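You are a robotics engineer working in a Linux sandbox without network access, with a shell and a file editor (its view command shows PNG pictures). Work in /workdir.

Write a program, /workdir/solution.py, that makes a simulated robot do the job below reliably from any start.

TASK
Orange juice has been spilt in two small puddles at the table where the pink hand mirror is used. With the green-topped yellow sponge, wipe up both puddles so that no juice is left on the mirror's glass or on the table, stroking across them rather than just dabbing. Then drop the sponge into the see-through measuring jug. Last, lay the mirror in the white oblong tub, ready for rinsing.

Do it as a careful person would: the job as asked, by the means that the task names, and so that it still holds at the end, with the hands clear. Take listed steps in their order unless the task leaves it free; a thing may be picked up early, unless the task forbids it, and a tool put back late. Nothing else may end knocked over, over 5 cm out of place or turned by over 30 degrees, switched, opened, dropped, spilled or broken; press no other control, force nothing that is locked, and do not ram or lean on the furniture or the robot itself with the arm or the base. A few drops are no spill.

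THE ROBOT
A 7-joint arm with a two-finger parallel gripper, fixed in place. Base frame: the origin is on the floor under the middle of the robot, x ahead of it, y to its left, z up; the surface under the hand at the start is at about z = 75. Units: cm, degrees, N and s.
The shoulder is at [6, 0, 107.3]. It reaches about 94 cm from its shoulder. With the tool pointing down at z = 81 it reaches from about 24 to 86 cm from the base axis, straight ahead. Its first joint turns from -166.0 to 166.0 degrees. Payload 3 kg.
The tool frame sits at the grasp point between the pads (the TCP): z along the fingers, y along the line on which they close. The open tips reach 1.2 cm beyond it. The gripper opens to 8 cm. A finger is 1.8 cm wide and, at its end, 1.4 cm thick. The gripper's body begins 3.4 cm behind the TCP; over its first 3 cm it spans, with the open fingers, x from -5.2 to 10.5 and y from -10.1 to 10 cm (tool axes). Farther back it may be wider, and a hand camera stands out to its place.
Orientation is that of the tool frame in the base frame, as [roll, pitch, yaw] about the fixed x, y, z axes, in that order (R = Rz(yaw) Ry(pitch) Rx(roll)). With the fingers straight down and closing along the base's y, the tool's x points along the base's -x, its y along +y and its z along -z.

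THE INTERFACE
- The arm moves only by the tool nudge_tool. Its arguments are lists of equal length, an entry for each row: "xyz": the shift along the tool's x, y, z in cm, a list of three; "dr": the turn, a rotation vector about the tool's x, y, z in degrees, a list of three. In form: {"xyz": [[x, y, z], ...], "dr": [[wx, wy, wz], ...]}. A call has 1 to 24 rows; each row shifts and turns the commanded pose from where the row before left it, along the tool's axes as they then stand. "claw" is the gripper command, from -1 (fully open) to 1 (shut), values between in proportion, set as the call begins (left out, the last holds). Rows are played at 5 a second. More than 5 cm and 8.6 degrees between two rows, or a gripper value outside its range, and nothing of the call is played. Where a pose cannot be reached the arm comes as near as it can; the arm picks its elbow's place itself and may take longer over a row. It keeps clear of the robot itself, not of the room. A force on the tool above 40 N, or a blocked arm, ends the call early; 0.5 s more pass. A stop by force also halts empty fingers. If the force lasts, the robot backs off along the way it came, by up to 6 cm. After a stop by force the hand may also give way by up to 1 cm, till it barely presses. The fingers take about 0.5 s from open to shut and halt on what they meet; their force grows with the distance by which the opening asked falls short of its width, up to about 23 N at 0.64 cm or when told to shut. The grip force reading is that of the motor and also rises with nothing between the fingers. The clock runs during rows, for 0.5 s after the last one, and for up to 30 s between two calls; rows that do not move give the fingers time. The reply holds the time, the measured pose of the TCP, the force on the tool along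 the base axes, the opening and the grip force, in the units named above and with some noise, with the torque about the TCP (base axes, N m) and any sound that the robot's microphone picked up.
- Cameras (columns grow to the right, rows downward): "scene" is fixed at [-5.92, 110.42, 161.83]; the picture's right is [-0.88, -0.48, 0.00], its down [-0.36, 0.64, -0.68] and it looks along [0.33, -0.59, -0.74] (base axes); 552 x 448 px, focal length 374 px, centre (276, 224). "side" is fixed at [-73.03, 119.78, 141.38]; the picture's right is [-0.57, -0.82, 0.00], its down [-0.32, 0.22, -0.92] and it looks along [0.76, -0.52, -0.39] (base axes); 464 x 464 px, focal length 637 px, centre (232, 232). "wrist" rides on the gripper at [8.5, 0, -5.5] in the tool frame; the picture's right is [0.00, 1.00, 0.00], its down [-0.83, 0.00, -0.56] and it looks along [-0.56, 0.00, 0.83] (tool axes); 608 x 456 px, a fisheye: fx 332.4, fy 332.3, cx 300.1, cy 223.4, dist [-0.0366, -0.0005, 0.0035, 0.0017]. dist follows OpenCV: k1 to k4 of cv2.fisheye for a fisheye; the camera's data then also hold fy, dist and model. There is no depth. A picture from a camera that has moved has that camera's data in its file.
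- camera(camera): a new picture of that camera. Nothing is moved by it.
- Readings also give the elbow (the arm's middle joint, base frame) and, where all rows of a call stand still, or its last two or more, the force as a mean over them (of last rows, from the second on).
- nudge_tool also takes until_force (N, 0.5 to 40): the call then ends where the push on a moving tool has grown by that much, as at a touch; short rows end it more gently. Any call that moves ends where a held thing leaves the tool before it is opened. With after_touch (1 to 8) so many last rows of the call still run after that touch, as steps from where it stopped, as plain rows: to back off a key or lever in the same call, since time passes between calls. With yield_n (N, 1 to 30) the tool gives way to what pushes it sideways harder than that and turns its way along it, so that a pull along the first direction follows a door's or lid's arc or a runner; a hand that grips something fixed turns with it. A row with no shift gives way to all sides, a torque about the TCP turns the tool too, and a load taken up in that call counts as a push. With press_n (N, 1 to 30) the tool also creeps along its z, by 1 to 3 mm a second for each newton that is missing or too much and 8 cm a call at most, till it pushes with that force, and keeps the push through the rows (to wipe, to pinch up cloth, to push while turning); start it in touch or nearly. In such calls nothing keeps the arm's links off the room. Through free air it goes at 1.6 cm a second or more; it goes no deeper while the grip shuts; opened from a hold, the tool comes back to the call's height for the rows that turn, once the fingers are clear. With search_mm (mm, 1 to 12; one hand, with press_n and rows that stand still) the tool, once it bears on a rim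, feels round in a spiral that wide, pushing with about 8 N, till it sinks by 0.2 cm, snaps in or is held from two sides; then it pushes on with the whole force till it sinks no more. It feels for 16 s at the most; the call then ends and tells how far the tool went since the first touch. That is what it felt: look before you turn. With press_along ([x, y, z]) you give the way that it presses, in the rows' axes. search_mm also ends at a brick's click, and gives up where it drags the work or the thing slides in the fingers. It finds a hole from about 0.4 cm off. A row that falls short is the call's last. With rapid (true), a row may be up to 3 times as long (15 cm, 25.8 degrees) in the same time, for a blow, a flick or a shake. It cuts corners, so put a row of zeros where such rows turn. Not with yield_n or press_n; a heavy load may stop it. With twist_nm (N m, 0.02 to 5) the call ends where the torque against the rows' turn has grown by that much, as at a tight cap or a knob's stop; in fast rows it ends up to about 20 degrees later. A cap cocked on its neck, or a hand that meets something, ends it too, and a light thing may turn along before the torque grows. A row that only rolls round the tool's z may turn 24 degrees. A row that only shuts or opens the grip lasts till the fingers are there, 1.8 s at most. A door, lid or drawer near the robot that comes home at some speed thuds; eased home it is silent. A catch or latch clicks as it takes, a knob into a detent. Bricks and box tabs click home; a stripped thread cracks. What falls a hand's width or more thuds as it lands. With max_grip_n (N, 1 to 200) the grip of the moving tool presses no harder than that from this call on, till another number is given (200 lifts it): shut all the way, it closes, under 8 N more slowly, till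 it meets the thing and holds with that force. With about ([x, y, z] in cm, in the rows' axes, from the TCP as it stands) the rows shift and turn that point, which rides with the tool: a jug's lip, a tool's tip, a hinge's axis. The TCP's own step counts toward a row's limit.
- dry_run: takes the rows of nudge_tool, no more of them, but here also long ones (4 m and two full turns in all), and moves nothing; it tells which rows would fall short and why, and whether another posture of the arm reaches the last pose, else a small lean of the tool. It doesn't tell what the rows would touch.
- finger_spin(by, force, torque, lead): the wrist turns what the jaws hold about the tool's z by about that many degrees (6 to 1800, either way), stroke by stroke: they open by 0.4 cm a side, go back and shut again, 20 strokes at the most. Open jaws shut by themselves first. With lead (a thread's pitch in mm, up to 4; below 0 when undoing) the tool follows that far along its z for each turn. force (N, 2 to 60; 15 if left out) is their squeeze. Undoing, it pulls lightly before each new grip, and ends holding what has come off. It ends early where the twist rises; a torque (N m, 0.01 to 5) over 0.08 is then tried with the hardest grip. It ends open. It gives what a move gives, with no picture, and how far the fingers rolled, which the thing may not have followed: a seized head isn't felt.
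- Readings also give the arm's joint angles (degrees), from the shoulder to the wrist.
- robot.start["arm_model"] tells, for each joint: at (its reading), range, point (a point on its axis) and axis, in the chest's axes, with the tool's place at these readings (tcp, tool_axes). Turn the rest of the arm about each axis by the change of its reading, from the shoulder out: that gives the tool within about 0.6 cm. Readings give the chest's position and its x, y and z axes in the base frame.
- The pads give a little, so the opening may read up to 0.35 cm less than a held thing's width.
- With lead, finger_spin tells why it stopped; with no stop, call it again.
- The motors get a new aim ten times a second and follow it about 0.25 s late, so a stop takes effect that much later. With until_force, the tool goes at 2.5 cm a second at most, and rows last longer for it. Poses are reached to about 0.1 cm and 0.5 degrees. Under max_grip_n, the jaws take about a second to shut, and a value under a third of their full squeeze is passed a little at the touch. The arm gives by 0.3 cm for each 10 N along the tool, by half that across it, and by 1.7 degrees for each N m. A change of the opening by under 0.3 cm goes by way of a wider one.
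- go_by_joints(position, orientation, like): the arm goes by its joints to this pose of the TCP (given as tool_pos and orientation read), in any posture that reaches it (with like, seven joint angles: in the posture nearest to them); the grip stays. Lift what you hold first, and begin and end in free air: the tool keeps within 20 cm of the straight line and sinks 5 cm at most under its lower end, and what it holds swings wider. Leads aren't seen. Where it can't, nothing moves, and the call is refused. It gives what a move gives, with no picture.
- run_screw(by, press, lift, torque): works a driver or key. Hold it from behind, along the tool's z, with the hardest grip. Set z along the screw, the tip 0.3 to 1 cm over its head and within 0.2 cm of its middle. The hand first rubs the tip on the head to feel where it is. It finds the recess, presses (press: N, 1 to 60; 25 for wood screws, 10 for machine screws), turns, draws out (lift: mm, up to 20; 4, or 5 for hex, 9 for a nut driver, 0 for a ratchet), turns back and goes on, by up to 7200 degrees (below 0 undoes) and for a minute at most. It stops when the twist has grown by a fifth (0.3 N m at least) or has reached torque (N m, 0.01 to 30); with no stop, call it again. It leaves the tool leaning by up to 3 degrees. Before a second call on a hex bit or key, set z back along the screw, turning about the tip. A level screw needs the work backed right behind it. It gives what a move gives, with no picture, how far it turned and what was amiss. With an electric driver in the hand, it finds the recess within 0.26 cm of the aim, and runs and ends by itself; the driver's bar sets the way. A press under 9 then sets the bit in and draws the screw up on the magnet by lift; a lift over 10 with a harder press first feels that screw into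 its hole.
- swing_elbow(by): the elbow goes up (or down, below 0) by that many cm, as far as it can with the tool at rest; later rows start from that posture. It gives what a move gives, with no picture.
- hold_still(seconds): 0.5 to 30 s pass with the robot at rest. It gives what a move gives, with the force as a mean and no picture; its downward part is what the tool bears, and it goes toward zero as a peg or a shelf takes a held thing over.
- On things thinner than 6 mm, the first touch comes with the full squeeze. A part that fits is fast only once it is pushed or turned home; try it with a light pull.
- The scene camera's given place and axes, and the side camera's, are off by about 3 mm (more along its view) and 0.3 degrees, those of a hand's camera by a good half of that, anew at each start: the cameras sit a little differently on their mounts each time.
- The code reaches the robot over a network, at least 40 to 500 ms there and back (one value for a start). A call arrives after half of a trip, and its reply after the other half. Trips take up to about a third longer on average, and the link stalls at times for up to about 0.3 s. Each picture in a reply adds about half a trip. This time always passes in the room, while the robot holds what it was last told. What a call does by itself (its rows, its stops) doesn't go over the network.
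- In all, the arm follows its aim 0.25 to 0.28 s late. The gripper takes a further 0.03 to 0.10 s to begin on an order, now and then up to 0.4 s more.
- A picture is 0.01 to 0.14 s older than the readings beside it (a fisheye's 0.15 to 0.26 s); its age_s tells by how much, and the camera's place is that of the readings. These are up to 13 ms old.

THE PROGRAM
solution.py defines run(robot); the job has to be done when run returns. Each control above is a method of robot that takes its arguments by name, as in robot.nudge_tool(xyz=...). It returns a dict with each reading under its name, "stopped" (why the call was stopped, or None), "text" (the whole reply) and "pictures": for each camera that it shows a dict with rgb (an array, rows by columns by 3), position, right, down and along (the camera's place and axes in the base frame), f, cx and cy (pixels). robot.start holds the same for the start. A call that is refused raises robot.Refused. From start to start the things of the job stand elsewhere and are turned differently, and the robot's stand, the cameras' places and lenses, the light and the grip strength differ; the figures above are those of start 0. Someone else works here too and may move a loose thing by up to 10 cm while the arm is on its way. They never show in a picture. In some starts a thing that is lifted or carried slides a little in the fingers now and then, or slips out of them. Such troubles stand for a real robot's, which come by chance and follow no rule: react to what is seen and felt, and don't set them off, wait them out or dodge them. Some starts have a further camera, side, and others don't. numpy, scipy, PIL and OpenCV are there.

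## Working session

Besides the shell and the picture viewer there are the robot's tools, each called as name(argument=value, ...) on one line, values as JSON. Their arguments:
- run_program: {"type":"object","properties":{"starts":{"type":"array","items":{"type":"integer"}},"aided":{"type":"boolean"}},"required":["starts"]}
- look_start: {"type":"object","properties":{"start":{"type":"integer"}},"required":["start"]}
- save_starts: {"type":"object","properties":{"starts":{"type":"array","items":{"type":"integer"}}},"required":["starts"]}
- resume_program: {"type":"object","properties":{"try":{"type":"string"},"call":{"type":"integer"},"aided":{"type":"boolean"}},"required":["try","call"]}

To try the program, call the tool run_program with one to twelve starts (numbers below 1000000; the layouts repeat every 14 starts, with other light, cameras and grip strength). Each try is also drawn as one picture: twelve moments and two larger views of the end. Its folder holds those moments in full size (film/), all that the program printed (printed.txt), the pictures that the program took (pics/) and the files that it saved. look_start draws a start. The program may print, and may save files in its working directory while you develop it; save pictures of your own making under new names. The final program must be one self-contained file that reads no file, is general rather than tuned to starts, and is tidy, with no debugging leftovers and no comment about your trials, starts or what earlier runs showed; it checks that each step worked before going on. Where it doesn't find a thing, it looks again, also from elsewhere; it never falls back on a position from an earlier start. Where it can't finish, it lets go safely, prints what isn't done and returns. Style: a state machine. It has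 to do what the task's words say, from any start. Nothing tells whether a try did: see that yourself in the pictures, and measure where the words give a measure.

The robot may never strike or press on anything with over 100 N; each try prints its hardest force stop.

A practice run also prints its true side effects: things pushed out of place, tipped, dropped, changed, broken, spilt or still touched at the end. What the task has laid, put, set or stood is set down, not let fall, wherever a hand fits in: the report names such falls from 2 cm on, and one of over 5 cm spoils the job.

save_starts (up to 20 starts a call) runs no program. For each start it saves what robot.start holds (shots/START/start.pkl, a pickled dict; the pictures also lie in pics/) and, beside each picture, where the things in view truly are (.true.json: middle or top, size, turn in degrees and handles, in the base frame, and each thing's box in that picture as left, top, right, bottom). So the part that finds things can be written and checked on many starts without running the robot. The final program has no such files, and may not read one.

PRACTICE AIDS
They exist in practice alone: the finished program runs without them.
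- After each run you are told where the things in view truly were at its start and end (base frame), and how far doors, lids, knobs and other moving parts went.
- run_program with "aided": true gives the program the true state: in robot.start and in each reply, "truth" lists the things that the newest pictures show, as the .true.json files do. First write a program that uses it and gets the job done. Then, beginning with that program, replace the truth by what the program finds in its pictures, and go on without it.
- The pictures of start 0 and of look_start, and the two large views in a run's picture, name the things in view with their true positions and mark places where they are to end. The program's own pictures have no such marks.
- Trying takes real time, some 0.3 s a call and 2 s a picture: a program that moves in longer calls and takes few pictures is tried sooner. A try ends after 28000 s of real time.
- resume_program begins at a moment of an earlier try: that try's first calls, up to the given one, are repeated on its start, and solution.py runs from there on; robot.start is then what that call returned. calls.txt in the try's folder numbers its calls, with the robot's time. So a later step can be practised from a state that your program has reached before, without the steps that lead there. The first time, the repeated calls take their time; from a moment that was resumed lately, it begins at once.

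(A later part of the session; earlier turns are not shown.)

View /workdir/tmp/m0.png

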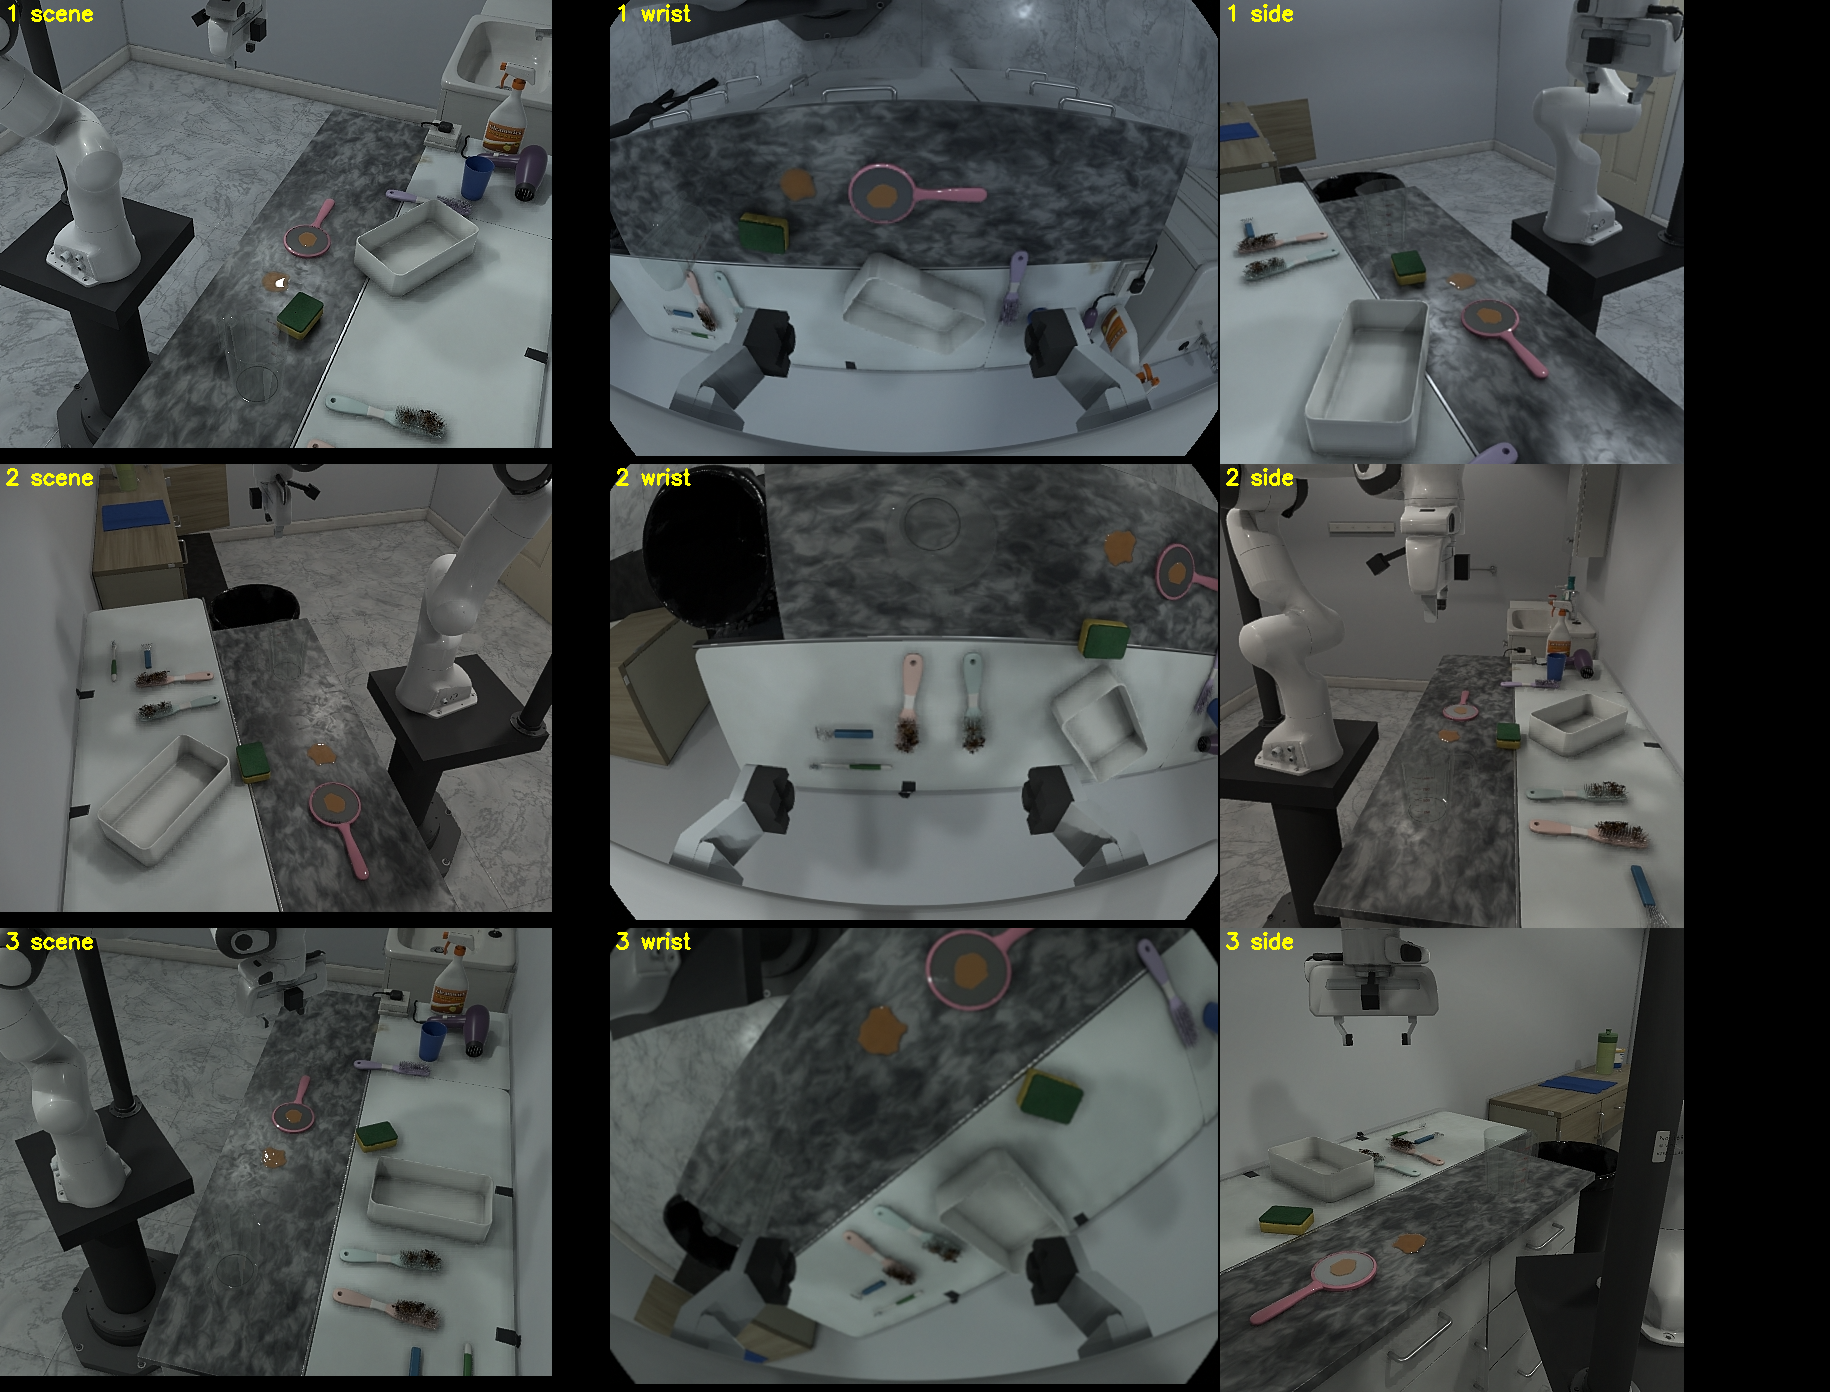

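View /workdir/tmp/m1.png

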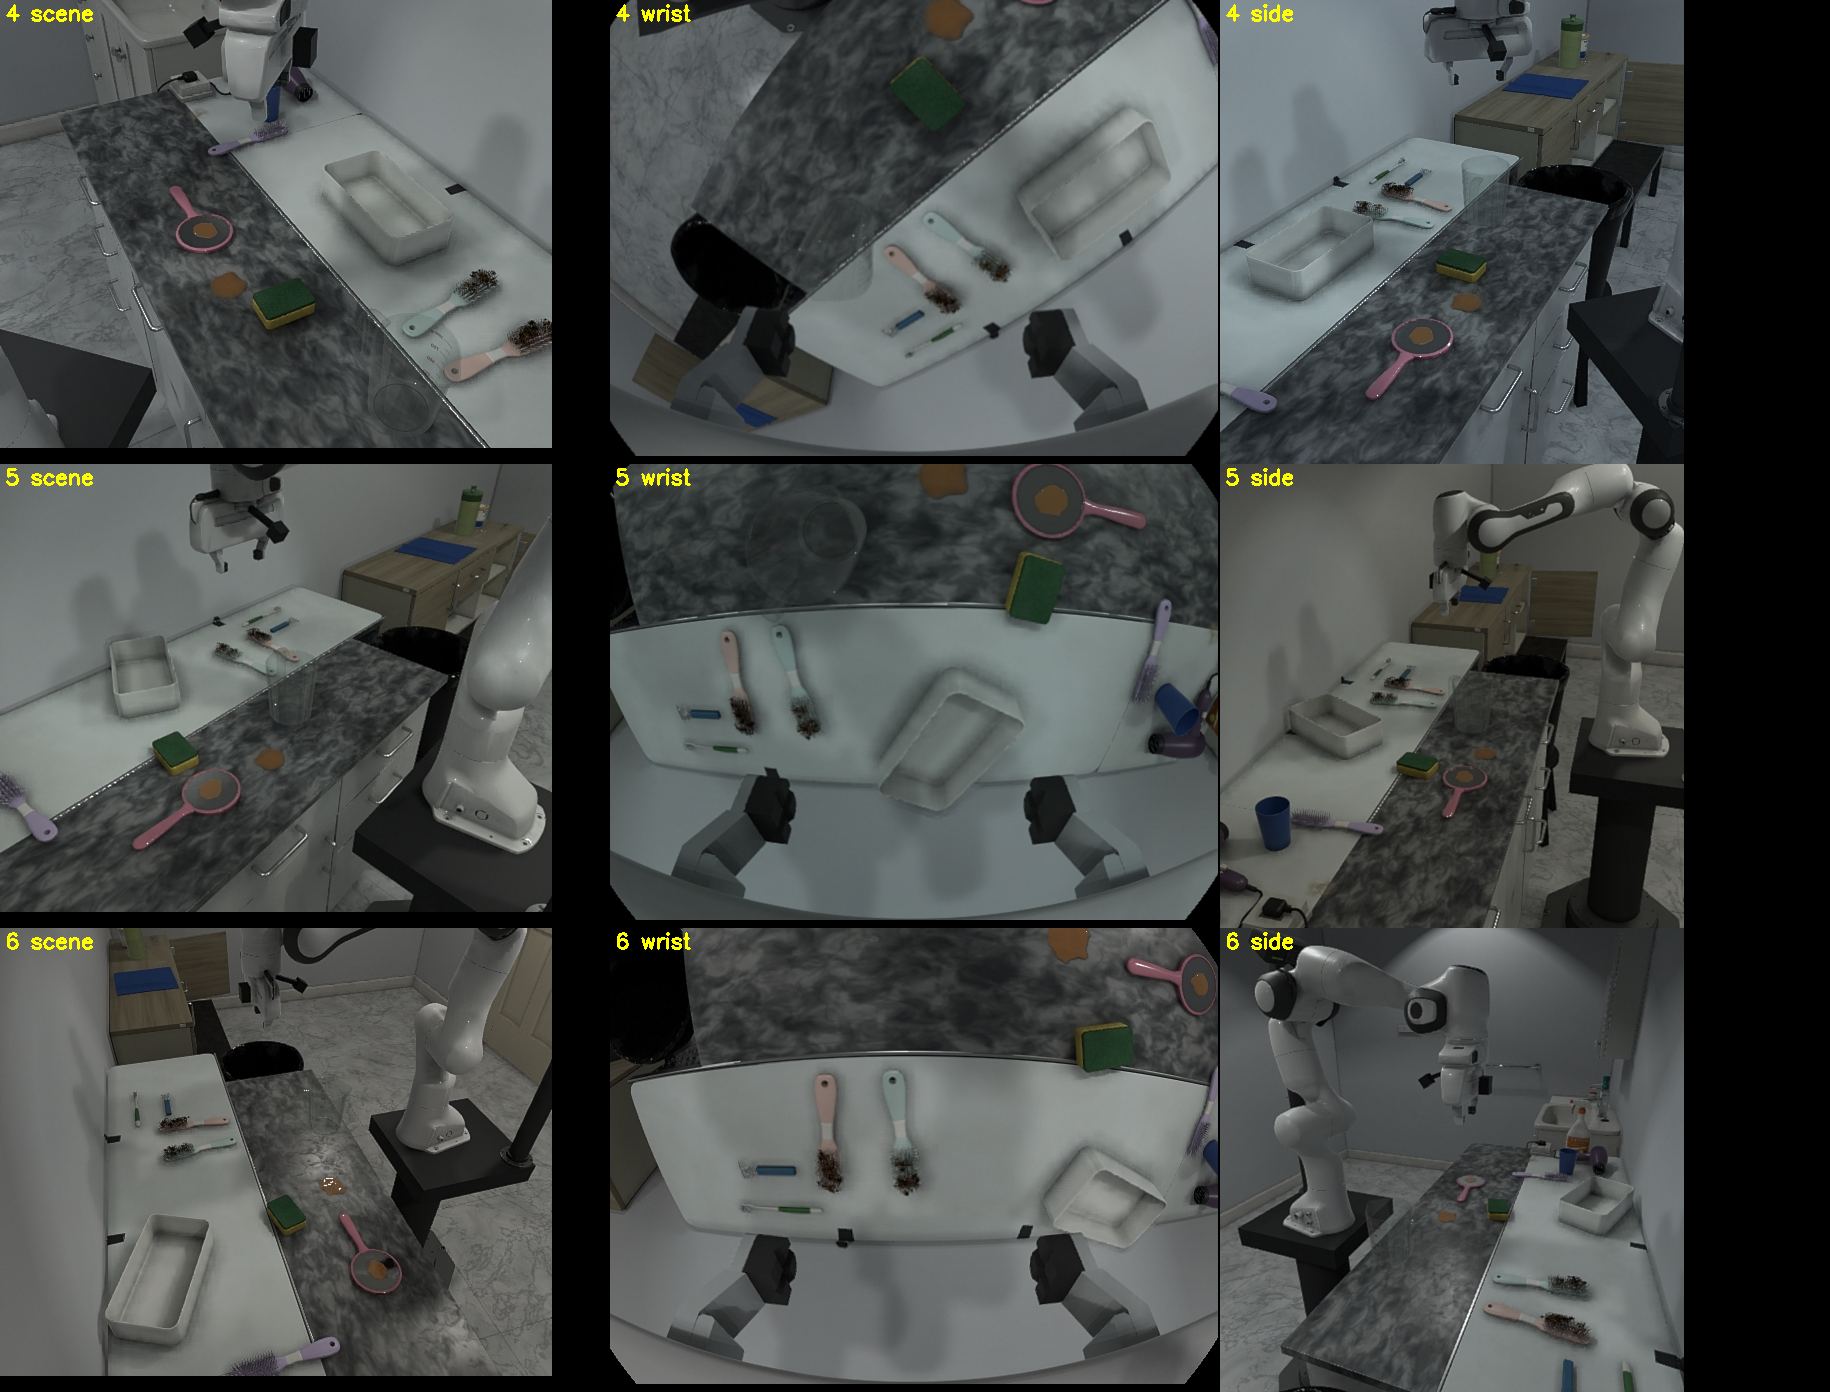

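View /workdir/tmp/m2.png

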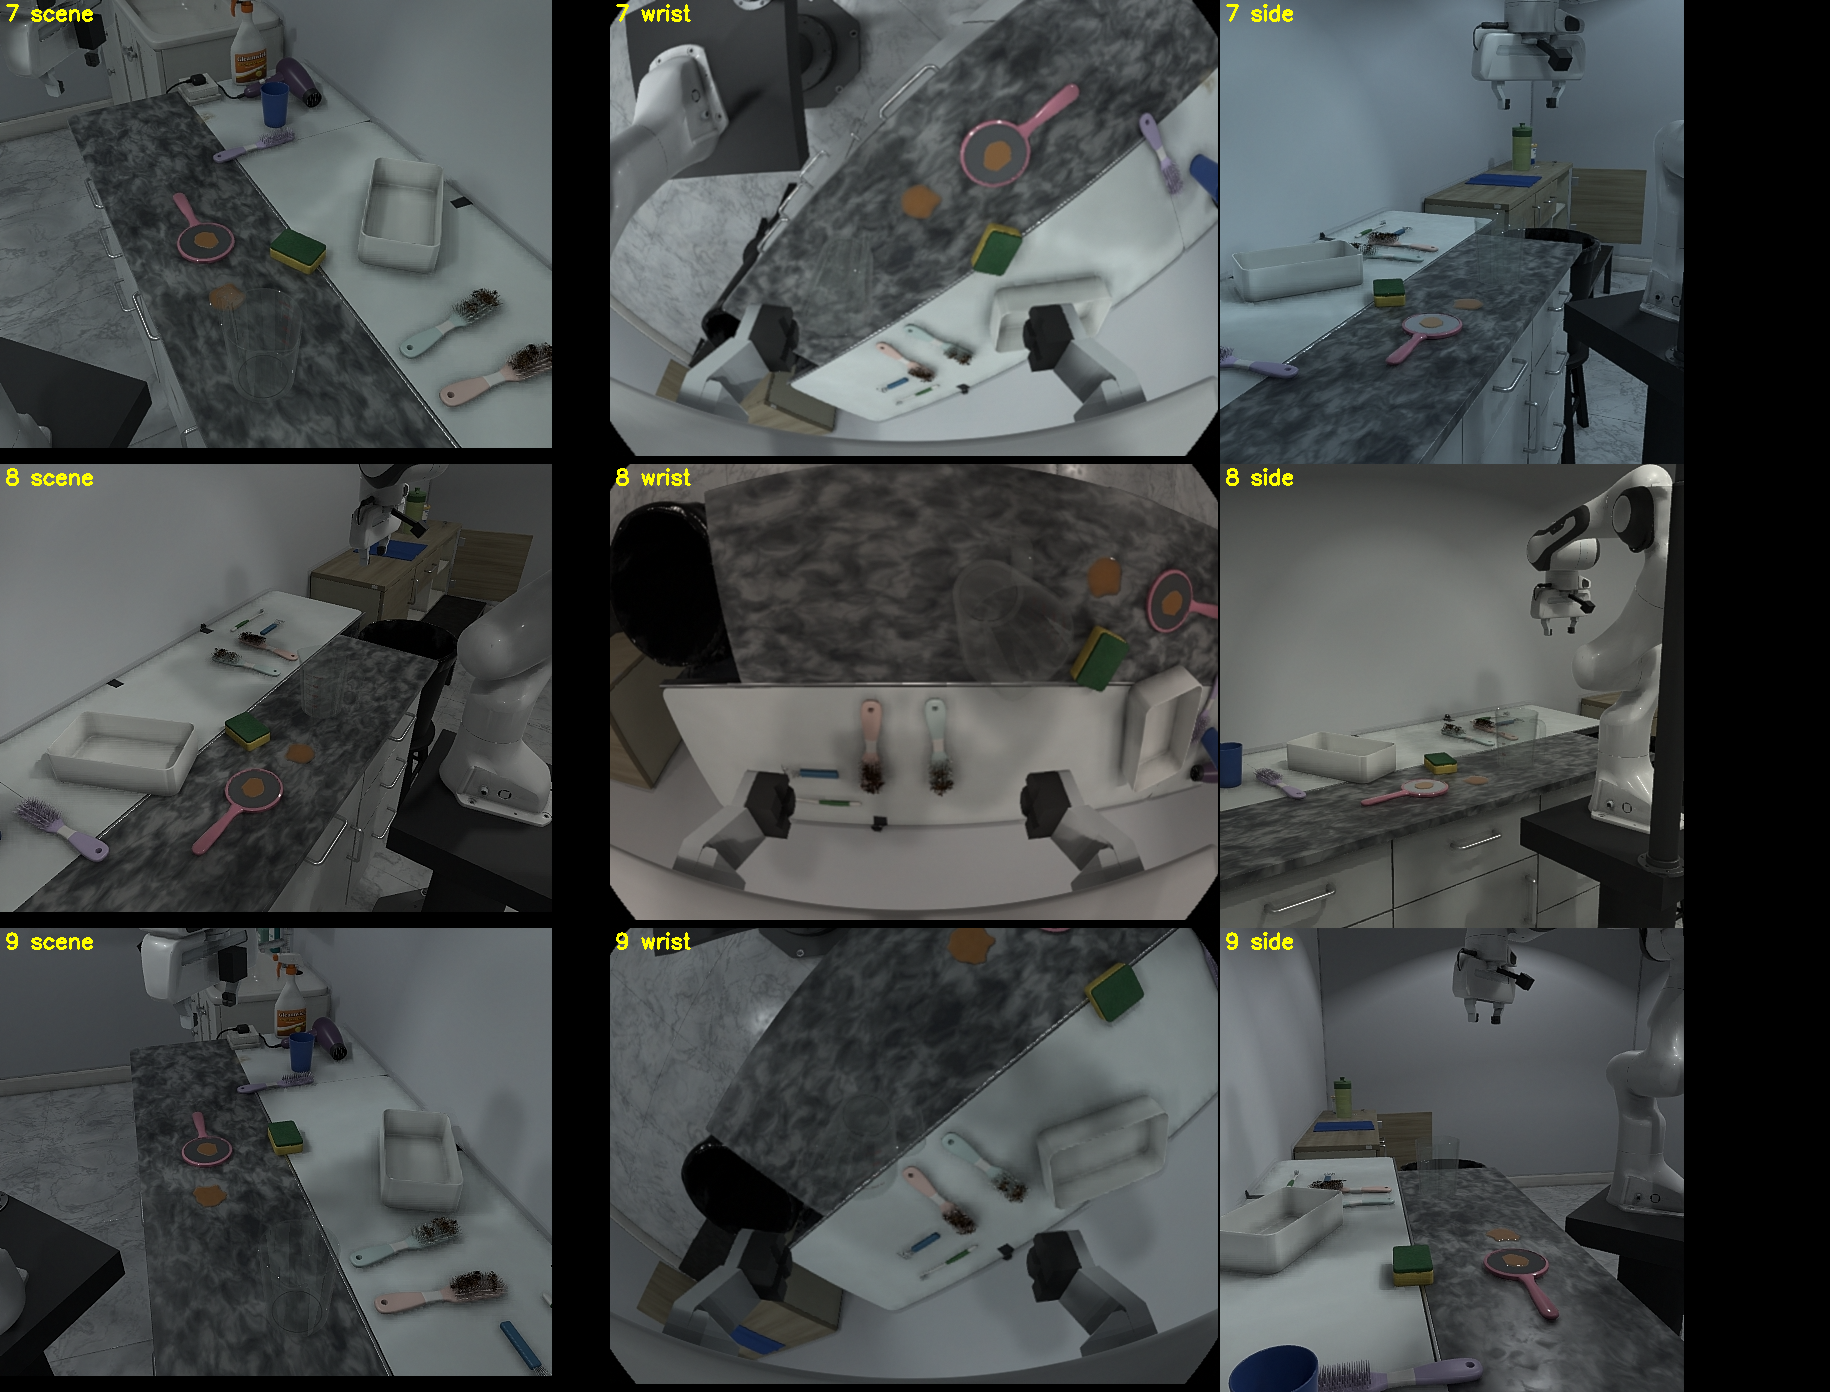

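View /workdir/tmp/m3.png

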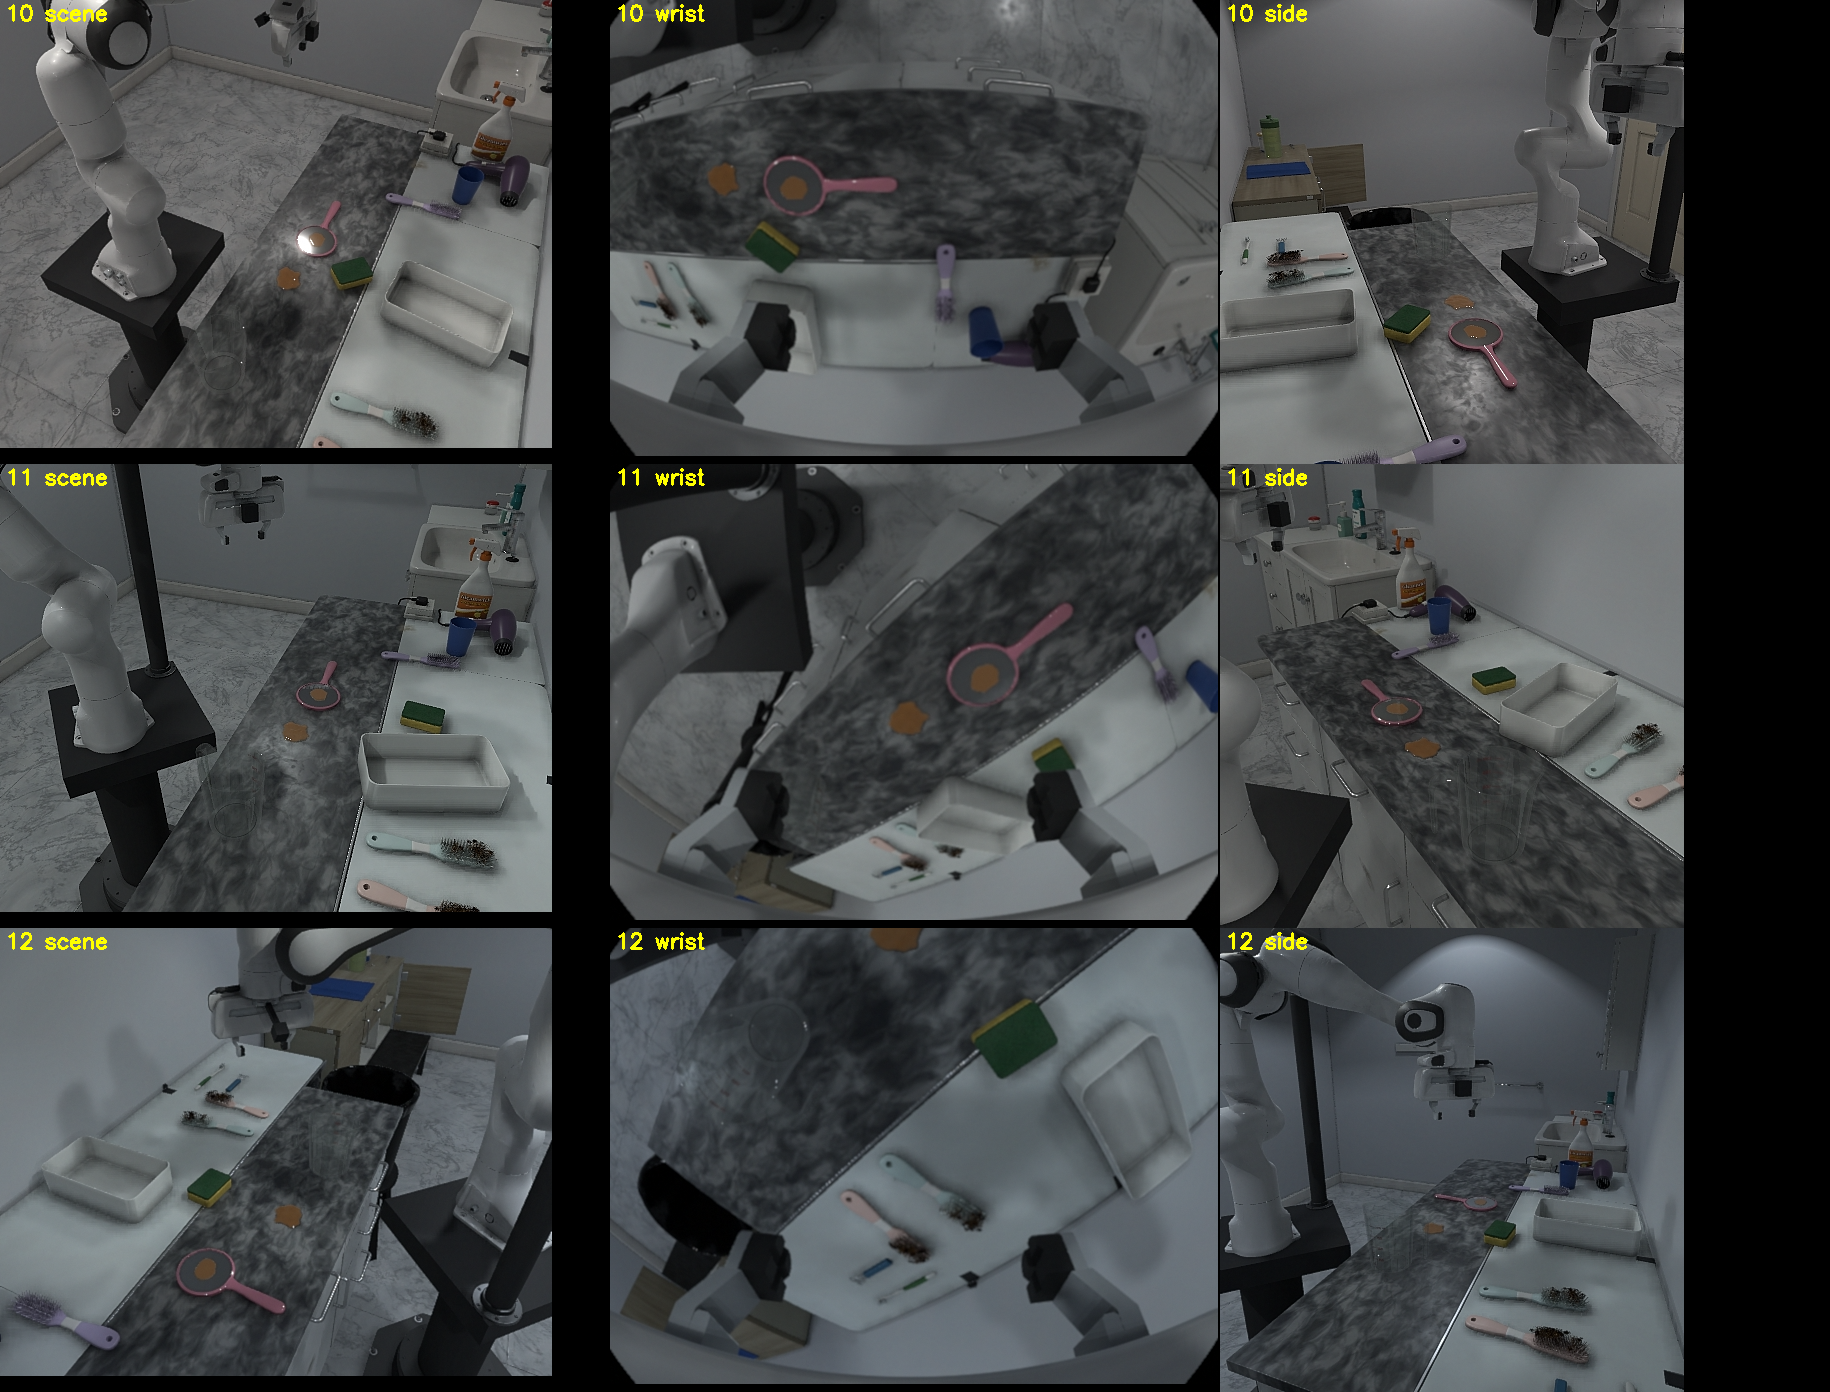

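View /workdir/tmp/m4.png

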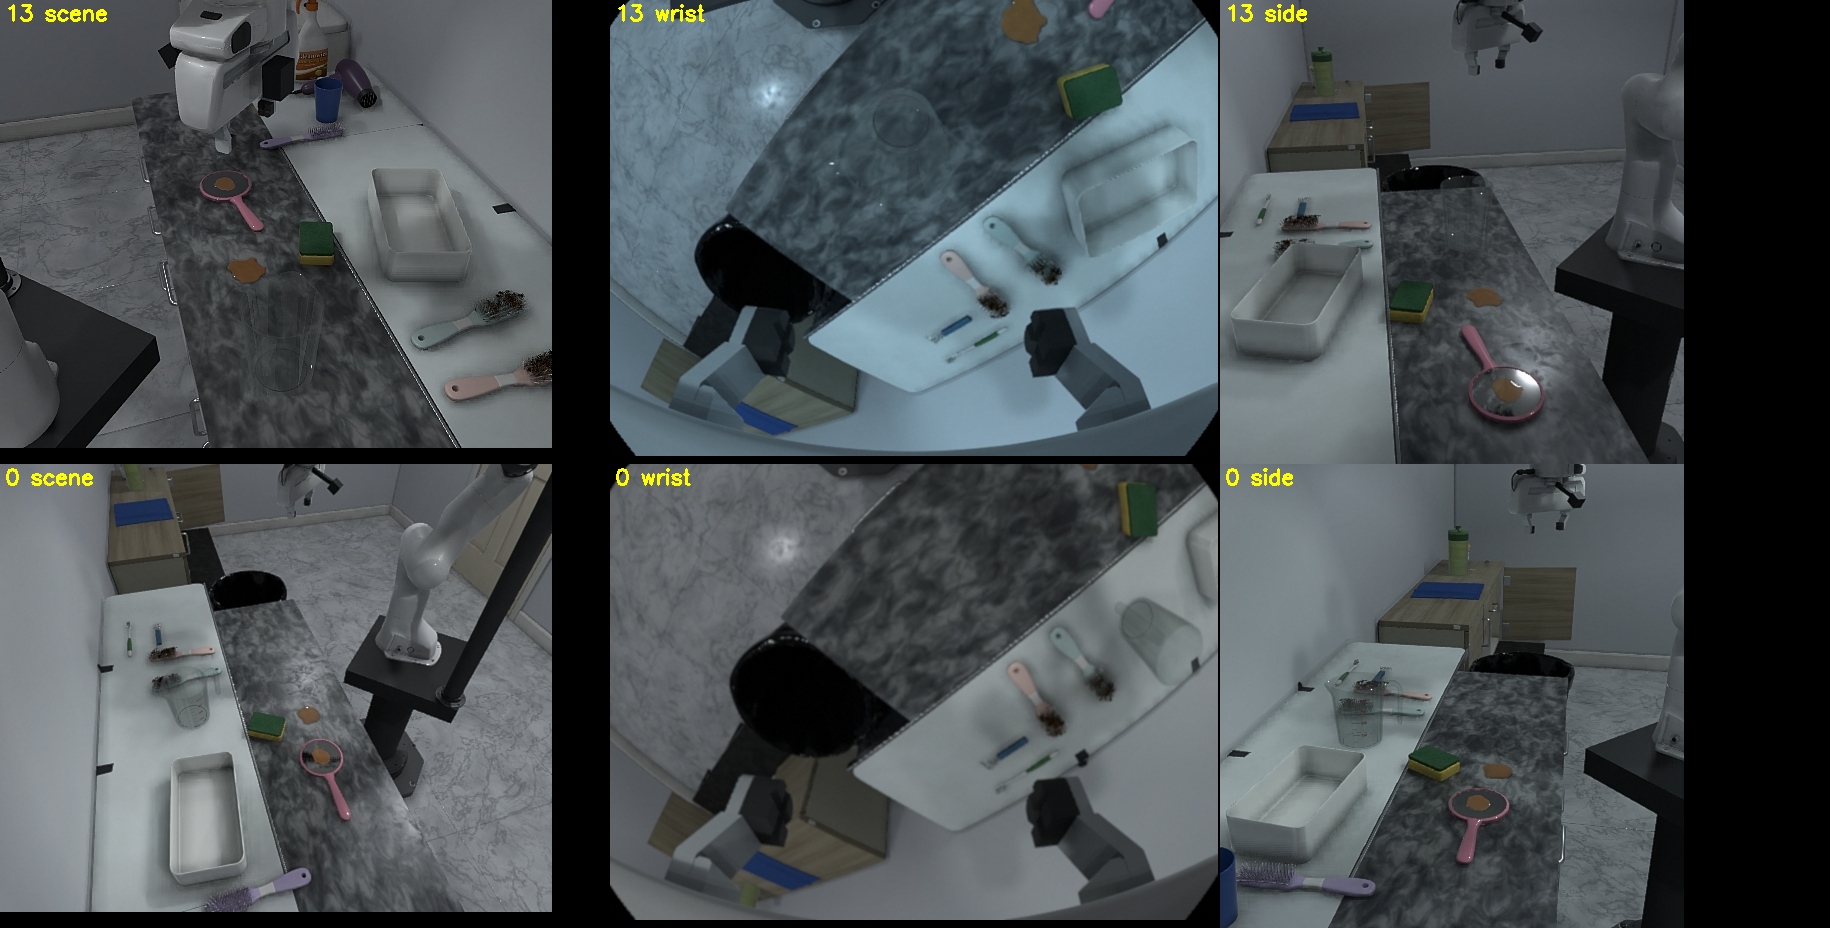

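```bash
cd /workdir; mkdir -p dev; cat > dev/base0.py <<'E'
import numpy as np, cv2, pickle, time
from scipy.spatial.transform import Rotation as Rot

def rot_of(r): return Rot.from_euler('xyz', r['orientation'], degrees=True).as_matrix()
def down(yaw, lean=0.0):
    """fingers down; yaw = heading of the tool's -x; lean>0 swings the fingers toward that heading"""
    return (Rot.from_euler('z', yaw, degrees=True)*Rot.from_euler('y', 180-lean, degrees=True)).as_matrix()
class Arm:
    def __init__(s, robot):
        s.robot=robot; s.r=robot.start
    @property
    def p(s): return np.array(s.r['tool_pos'],float)
    @property
    def R(s): return rot_of(s.r)
    def rows(s, way, step=4.0, turn=8.0):
        p,R=s.p,s.R; xyz=[];dr=[]
        for q,Q in way:
            q=np.array(q,float); Q=R if Q is None else Q
            w=Rot.from_matrix(R.T@Q).as_rotvec(degrees=True)
            n=max(1,int(np.ceil(max(np.linalg.norm(q-p)/step,np.linalg.norm(w)/turn))))
            d=(q-p)/n
            for i in range(n):
                xyz.append((R.T@d).tolist()); dr.append((w/n).tolist())
                R=R@Rot.from_rotvec(w/n,degrees=True).as_matrix()
            p=q
        return xyz,dr
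    def path(s, way, step=4.0, turn=8.0, **kw):
        xyz,dr=s.rows(way,step,turn)
        for i in range(0,len(xyz),24):
            s.r=s.robot.nudge_tool(xyz=xyz[i:i+24],dr=dr[i:i+24],**kw)
            if s.r['stopped']: print('STOP',s.r['stopped']); break
        return s.r
    def go(s,p,R=None,**kw): return s.path([(p,R)],**kw)
    def still(s,n=3,**kw):
        s.r=s.robot.nudge_tool(xyz=[[0,0,0]]*n,dr=[[0,0,0]]*n,**kw); return s.r
def thing(r,name):
    t=r['truth']; t=t['things'] if isinstance(t,dict) else t
    for o in t:
        if o['name']==name: return o
E
cat > dev/x1.py <<'E'
def run(robot):
    a=Arm(robot); T=robot.start
    print(T['truth'])
    pics=[]
    def shot(n):
        t0=time.time(); r=robot.camera(camera='wrist'); pics.append((n,r['pictures']['wrist'])); print(n,r.get('tool_pos'),r.get('t'),list(r.keys()))
    def view(n,c,h,yaw,lean=0,z0=75):
        R=down(yaw,lean); cam=np.array([c[0],c[1],z0])-h*(R@np.array([-0.56,0,0.83]))
        p=cam-R@np.array([8.5,0,-5.5])
        r=a.go(p,R); print(n,p.round(1),r['text'],list(r['pictures'].keys())); shot(n)
    m=thing(T,'hand mirror')['centre']; j=thing(T,'measuring jug')['centre']; s=thing(T,'sponge')['centre']; tb=thing(T,'soaking tub')['top']
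    az=lambda c: np.degrees(np.arctan2(c[1],c[0]-6))
    view('jug',j,38,az(j),-25,80)
    view('jug2',j,30,az(j),0,82)
    view('sponge',s,25,az(s),-10)
    view('tub',tb,32,az(tb),0)
    view('mirror',m,30,az(m),-25)
    view('mirror2',m,20,az(m),0)
    pickle.dump(pics,open('x1.pkl','wb'))
E
cat dev/base0.py dev/x1.py > solution.py
```

```text
(no output)
```

run_program(starts=[0], aided=true)

```text
start 0: the program ran to its end; ended at 13 s after 12 calls; force stops 0; side effects: none; picture: runs/002_start0/film.png
truly, at the start (base frame, cm): sponge middle [26.4, 56.1, 76.6]; measuring jug middle [47.3, 61.1, 82.2], turned -111.0 degrees; hand mirror middle [5.0, 61.5, 75.6], turned -45.0 degrees; soaking tub top [25.3, 85.4, 75.3], turned 129.0 degrees
truly, at the end (base frame, cm): sponge middle [26.4, 56.1, 76.6]; measuring jug middle [47.3, 61.1, 82.2], turned -111.0 degrees; hand mirror middle [5.0, 61.5, 75.6], turned -45.0 degrees; soaking tub top [25.3, 85.4, 75.3], turned 129.0 degrees; centre table drawer middle [14.9, 56.6, 61.8], slid to 0.0 (shut 0.0, open 34.4); soaking tub middle [25.3, 85.4, 78.7], turned 129.0 degrees; lilac hairbrush middle [6.8, 93.0, 76.4], turned 48.0 degrees
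truly, parts that move: centre table drawer slides from 0 (shut) to 344 (open) mm: 0 at the start, 0 to 0 on the way, 0 at the end
ion: [179.7, -0.1, -124.2]
ft_force: [-0.2, 0.5, -0.2]
torque: [0.01, 0.01, 0.0]
gripper_width: 7.99
gripper_force: 0.1
joint angles: [44.2, 22.0, 13.5, 97.9, -5.4, 60.9, 3.5]
elbow: [18.58, 14.84, 133.55]
joints allow a turn about the tool's z of: [120.0, -240.0]
chest position: [0.0, -0.01, 107.29]
chest axes: [[1.0, 0.0, 0.0], [0.0, 1.0, 0.0], [0.0, 0.0, 1.0]] []
jug2 None None ['stopped', 'text', 'taken', 'truth', 'pictures']
sponge [25.5 53.5 91. ] t: 7.3
tool_pos: [25.49, 53.38, 90.91]
orientation: [-179.5, -10.0, -109.9]
ft_force: [-1.5, 0.2, 0.2]
torque: [0.0, -0.01, 0.04]
gripper_width: 7.99
gripper_force: 0.1
joint angles: [51.6, 21.5, 19.5, 114.4, -9.0, 55.7, 6.0]
elbow: [15.68, 16.2, 133.95]
joints allow a turn about the tool's z of: [120.0, -240.0]
chest position: [0.0, -0.01, 107.29]
chest axes: [[1.0, 0.0001, 0.0], [-0.0001, 1.0, 0.0], [0.0, 0.0, 1.0]] []
sponge None None ['stopped', 'text', 'taken', 'truth', 'pictures']
tub [23.2 76.2 96.1] t: 9.5
tool_pos: [23.22, 76.25, 95.99]
orientation: [179.8, 0.0, -103.0]
ft_force: [0.1, -0.1, -1.1]
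torque: [0.01, 0.01, 0.02]
gripper_width: 7.99
gripper_force: 0.0
joint angles: [67.2, 54.4, 19.1, 53.3, -15.8, 74.5, 6.0]
elbow: [15.37, 28.77, 119.53]
joints allow a turn about the tool's z of: [120.0, -220.0]
chest position: [0.0, 0.01, 107.29]
chest axes: [[1.0, 0.0001, 0.0], [-0.0001, 1.0, -0.0002], [0.0, 0.0002, 1.0]] []
tub None None ['stopped', 'text', 'taken', 'truth', 'pictures']
mirror [ 5.  62.2 96.1] t: 11.6
tool_pos: [5.13, 62.1, 96.25]
orientation: [-179.7, -24.7, -89.0]
ft_force: [0.1, 0.4, 0.0]
torque: [-0.04, 0.05, 0.01]
gripper_width: 7.99
gripper_force: 0.0
joint angles: [71.8, 37.2, 25.4, 81.8, -13.3, 89.2, 8.0]
elbow: [10.17, 24.76, 128.18]
joints allow a turn about the tool's z of: [120.0, -240.0]
chest position: [0.0, 0.0, 107.29]
chest axes: [[1.0, 0.0, 0.0], [0.0, 1.0, -0.0001], [0.0, 0.0001, 1.0]] []
mirror None None ['stopped', 'text', 'taken', 'truth', 'pictures']
mirror2 [ 5.  58.8 86.1] t: 13.2
tool_pos: [4.94, 58.71, 86.07]
orientation: [179.7, -0.4, -89.3]
ft_force: [-0.2, 0.9, 0.1]
torque: [0.01, -0.03, -0.02]
gripper_width: 7.99
gripper_force: 0.1
joint angles: [67.6, 26.5, 23.5, 118.7, -16.2, 38.3, 11.2]
elbow: [10.58, 20.56, 132.17]
joints allow a turn about the tool's z of: [140.0, -250.0]
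chest position: [-0.01, -0.01, 107.29]
chest axes: [[1.0, 0.0, 0.0001], [0.0, 1.0, 0.0], [-0.0001, 0.0, 1.0]] []
mirror2 None None ['stopped', 'text', 'taken', 'truth', 'pictures']
```

```bash
cd /workdir; ls -R runs/002_start0; head -40 runs/002_start0/printed.txt; cat runs/002_start0/calls.txt | cut -c1-200
```

```text
runs/002_start0:
calls.txt
film
film.png
pics
printed.txt
solution.py
x1.pkl

runs/002_start0/film:
00_0s.png
01_0s.png
02_5s.png
03_5s.png
04_5s.png
05_5s.png
06_12s.png
07_12s.png
08_12s.png
09_12s.png
10_13s.png
11_13s.png

runs/002_start0/pics:
000_scene.json
000_scene.png
000_side.json
000_side.png
000_wrist.json
000_wrist.png
002_wrist.json
002_wrist.png
005_wrist.json
005_wrist.png
007_wrist.json
007_wrist.png
009_wrist.json
009_wrist.png
012_wrist.json
012_wrist.png
014_wrist.json
014_wrist.png
[{'name': 'sponge', 'centre': [26.4, 56.1, 76.6], 'corners': [[30.0, 60.2, 75.3], [21.4, 57.9, 75.3], [22.9, 52.1, 76.7], [31.5, 54.4, 77.9]], 'top_z': 78.2}, {'name': 'measuring jug', 'centre': [47.3, 61.1, 82.2], 'size': [17.3, 12.0, 14.5], 'yaw': -111.0, 'tilt': 0, 'foot_top_z': [75.0, 89.5], 'handles': [[44.5, 53.6, 83.0]]}, {'name': 'hand mirror', 'centre': [5.0, 61.5, 75.6], 'size': [23.5, 11.5, 1.2], 'yaw': -45.0, 'tilt': 0, 'foot_top_z': [75.0, 76.2], 'handles': [[0.0, 66.5, 75.6]]}, {'name': 'soaking tub', 'top': [25.3, 85.4, 75.3], 'size': [25.0, 13.0], 'yaw': 129.0}]
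jug [ 47.   60.6 109. ] t: 3.2
tool_pos: [45.77, 54.75, 110.48]
orientation: [-178.3, -21.8, -132.1]
ft_force: [0.6, 0.1, -0.1]
torque: [0.01, -0.02, 0.01]
gripper_width: 7.99
gripper_force: 0.1
joint angles: [49.3, 55.2, 15.8, 26.4, -11.4, 121.1, 8.7]
elbow: [24.01, 24.57, 118.84]
out of reach, approached as far as the arm can: row 11 (row 11: the arm is stretched; short by 2.3 cm and 3.0 degrees)
joints allow a turn about the tool's z of: [110.0, -220.0]
chest position: [0.0, -0.01, 107.29]
chest axes: [[1.0, 0.0001, 0.0], [-0.0001, 1.0, 0.0], [0.0, 0.0, 1.0]] []
jug None None ['stopped', 'text', 'taken', 'truth', 'pictures']
jug2 [ 42.7  54.2 101.4] t: 5.3
tool_pos: [42.53, 54.36, 101.33]
orientation: [179.7, -0.1, -124.2]
ft_force: [-0.2, 0.5, -0.2]
torque: [0.01, 0.01, 0.0]
gripper_width: 7.99
gripper_force: 0.1
joint angles: [44.2, 22.0, 13.5, 97.9, -5.4, 60.9, 3.5]
elbow: [18.58, 14.84, 133.55]
joints allow a turn about the tool's z of: [120.0, -240.0]
chest position: [0.0, -0.01, 107.29]
chest axes: [[1.0, 0.0, 0.0], [0.0, 1.0, 0.0], [0.0, 0.0, 1.0]] []
jug2 None None ['stopped', 'text', 'taken', 'truth', 'pictures']
sponge [25.5 53.5 91. ] t: 7.3
tool_pos: [25.49, 53.38, 90.91]
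orientation: [-179.5, -10.0, -109.9]
ft_force: [-1.5, 0.2, 0.2]
torque: [0.0, -0.01, 0.04]
gripper_width: 7.99
gripper_force: 0.1
joint angles: [51.6, 21.5, 19.5, 114.4, -9.0, 55.7, 6.0]
elbow: [15.68, 16.2, 133.95]
joints allow a turn about the tool's z of: [120.0, -240.0]
chest position: [0.0, -0.01, 107.29]
chest axes: [[1.0, 0.0001, 0.0], [-0.0001, 1.0, 0.0], [0.0, 0.0, 1.0]] []
1 3.2 s nudge_tool
2 3.3 s camera
3 5.3 s nudge_tool
4 5.4 s camera
5 7.3 s nudge_tool
6 7.4 s camera
7 9.5 s nudge_tool
8 9.6 s camera
9 11.6 s nudge_tool
10 11.7 s camera
11 13.2 s nudge_tool
12 13.3 s camera
```

View /workdir/runs/002_start0/film.png

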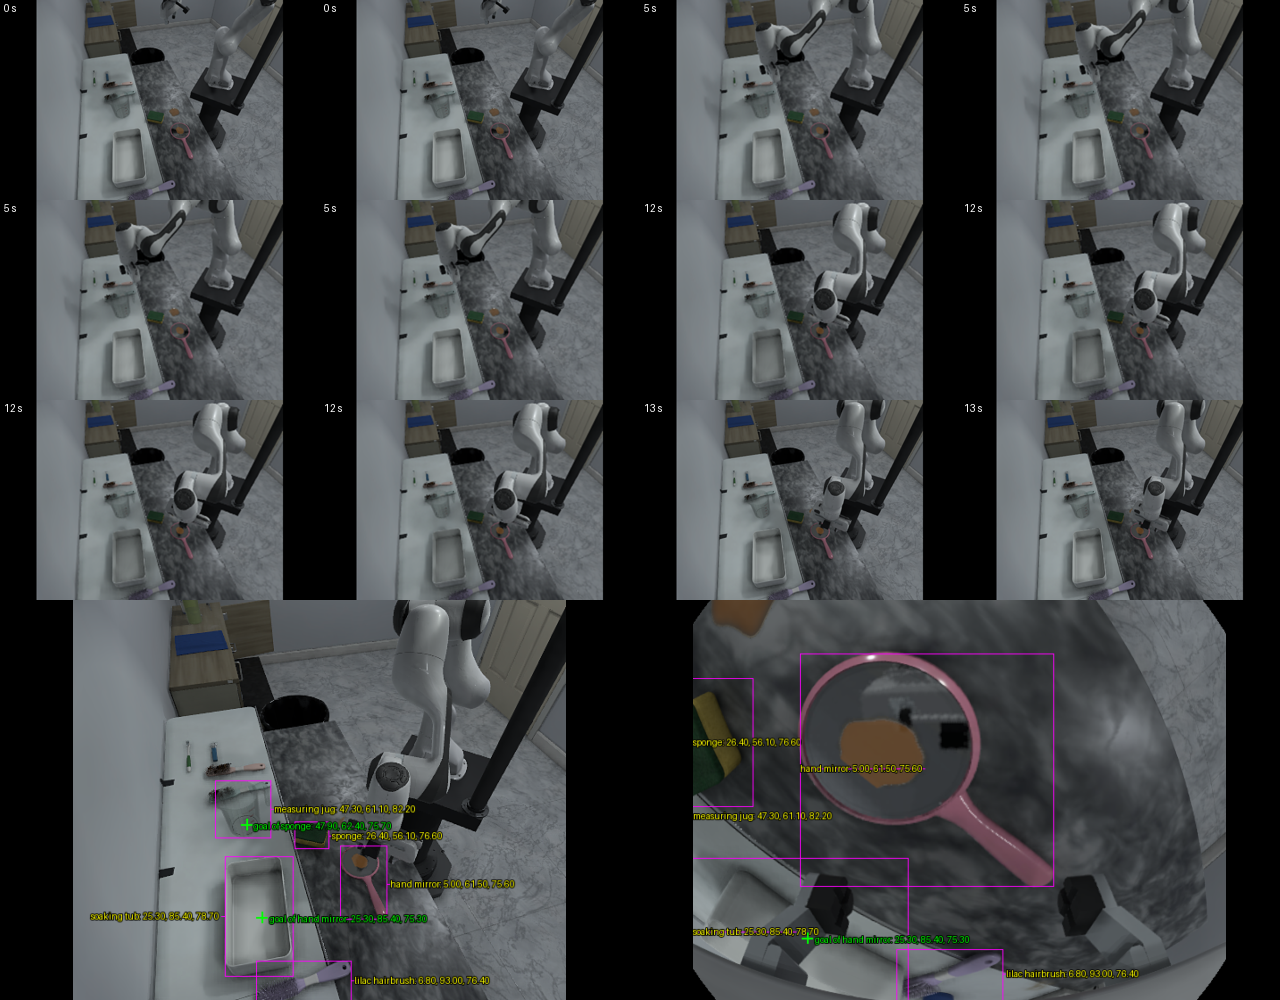

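```bash
cd /workdir; cat > dev/tools.py <<'E'
import numpy as np, cv2, pickle, json, glob, os
def grid(ims, cols, path=None, gain=1.0):
    h=max(i.shape[0] for i in ims); w=max(i.shape[1] for i in ims)
    rows=(len(ims)+cols-1)//cols
    G=np.zeros((rows*h,cols*w,3),np.uint8)
    for k,i in enumerate(ims):
        if i.ndim==2: i=np.dstack([i]*3)
        G[k//cols*h:k//cols*h+i.shape[0],k%cols*w:k%cols*w+i.shape[1]]=np.clip(i*gain,0,255)
    if path: cv2.imwrite(path,G[...,::-1])
    return G
def label(im,t):
    im=np.ascontiguousarray(np.clip(im,0,255).astype(np.uint8))
    if im.ndim==2: im=np.dstack([im]*3).copy()
    cv2.putText(im,str(t),(4,16),0,0.55,(255,255,0),1); return im
def loadpic(path):
    d=json.load(open(path.replace('.png','.json')))
    d={k:(np.array(v) if isinstance(v,list) else v) for k,v in d.items()}
    d['rgb']=cv2.imread(path)[...,::-1].copy(); return d
E
python3 -c "
import sys; sys.path.insert(0,'dev')
from tools import *
P=pickle.load(open('runs/002_start0/x1.pkl','rb'))
grid([label(p['rgb']*1.4,n) for n,p in P],3,'tmp/a.png')
"; cat runs/002_start0/pics/009_wrist.json
```

```text
{"position": [21.23, 67.89, 101.54], "right": [-0.9744, 0.225, 0.0034], "down": [0.1878, 0.8047, 0.5633], "along": [0.124, 0.5494, -0.8263], "f": 332.4, "cx": 300.1, "cy": 223.4, "fy": 332.3, "dist": [-0.0366, -0.0005, 0.0035, 0.0017], "model": "fisheye", "age_s": 0.178}
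```

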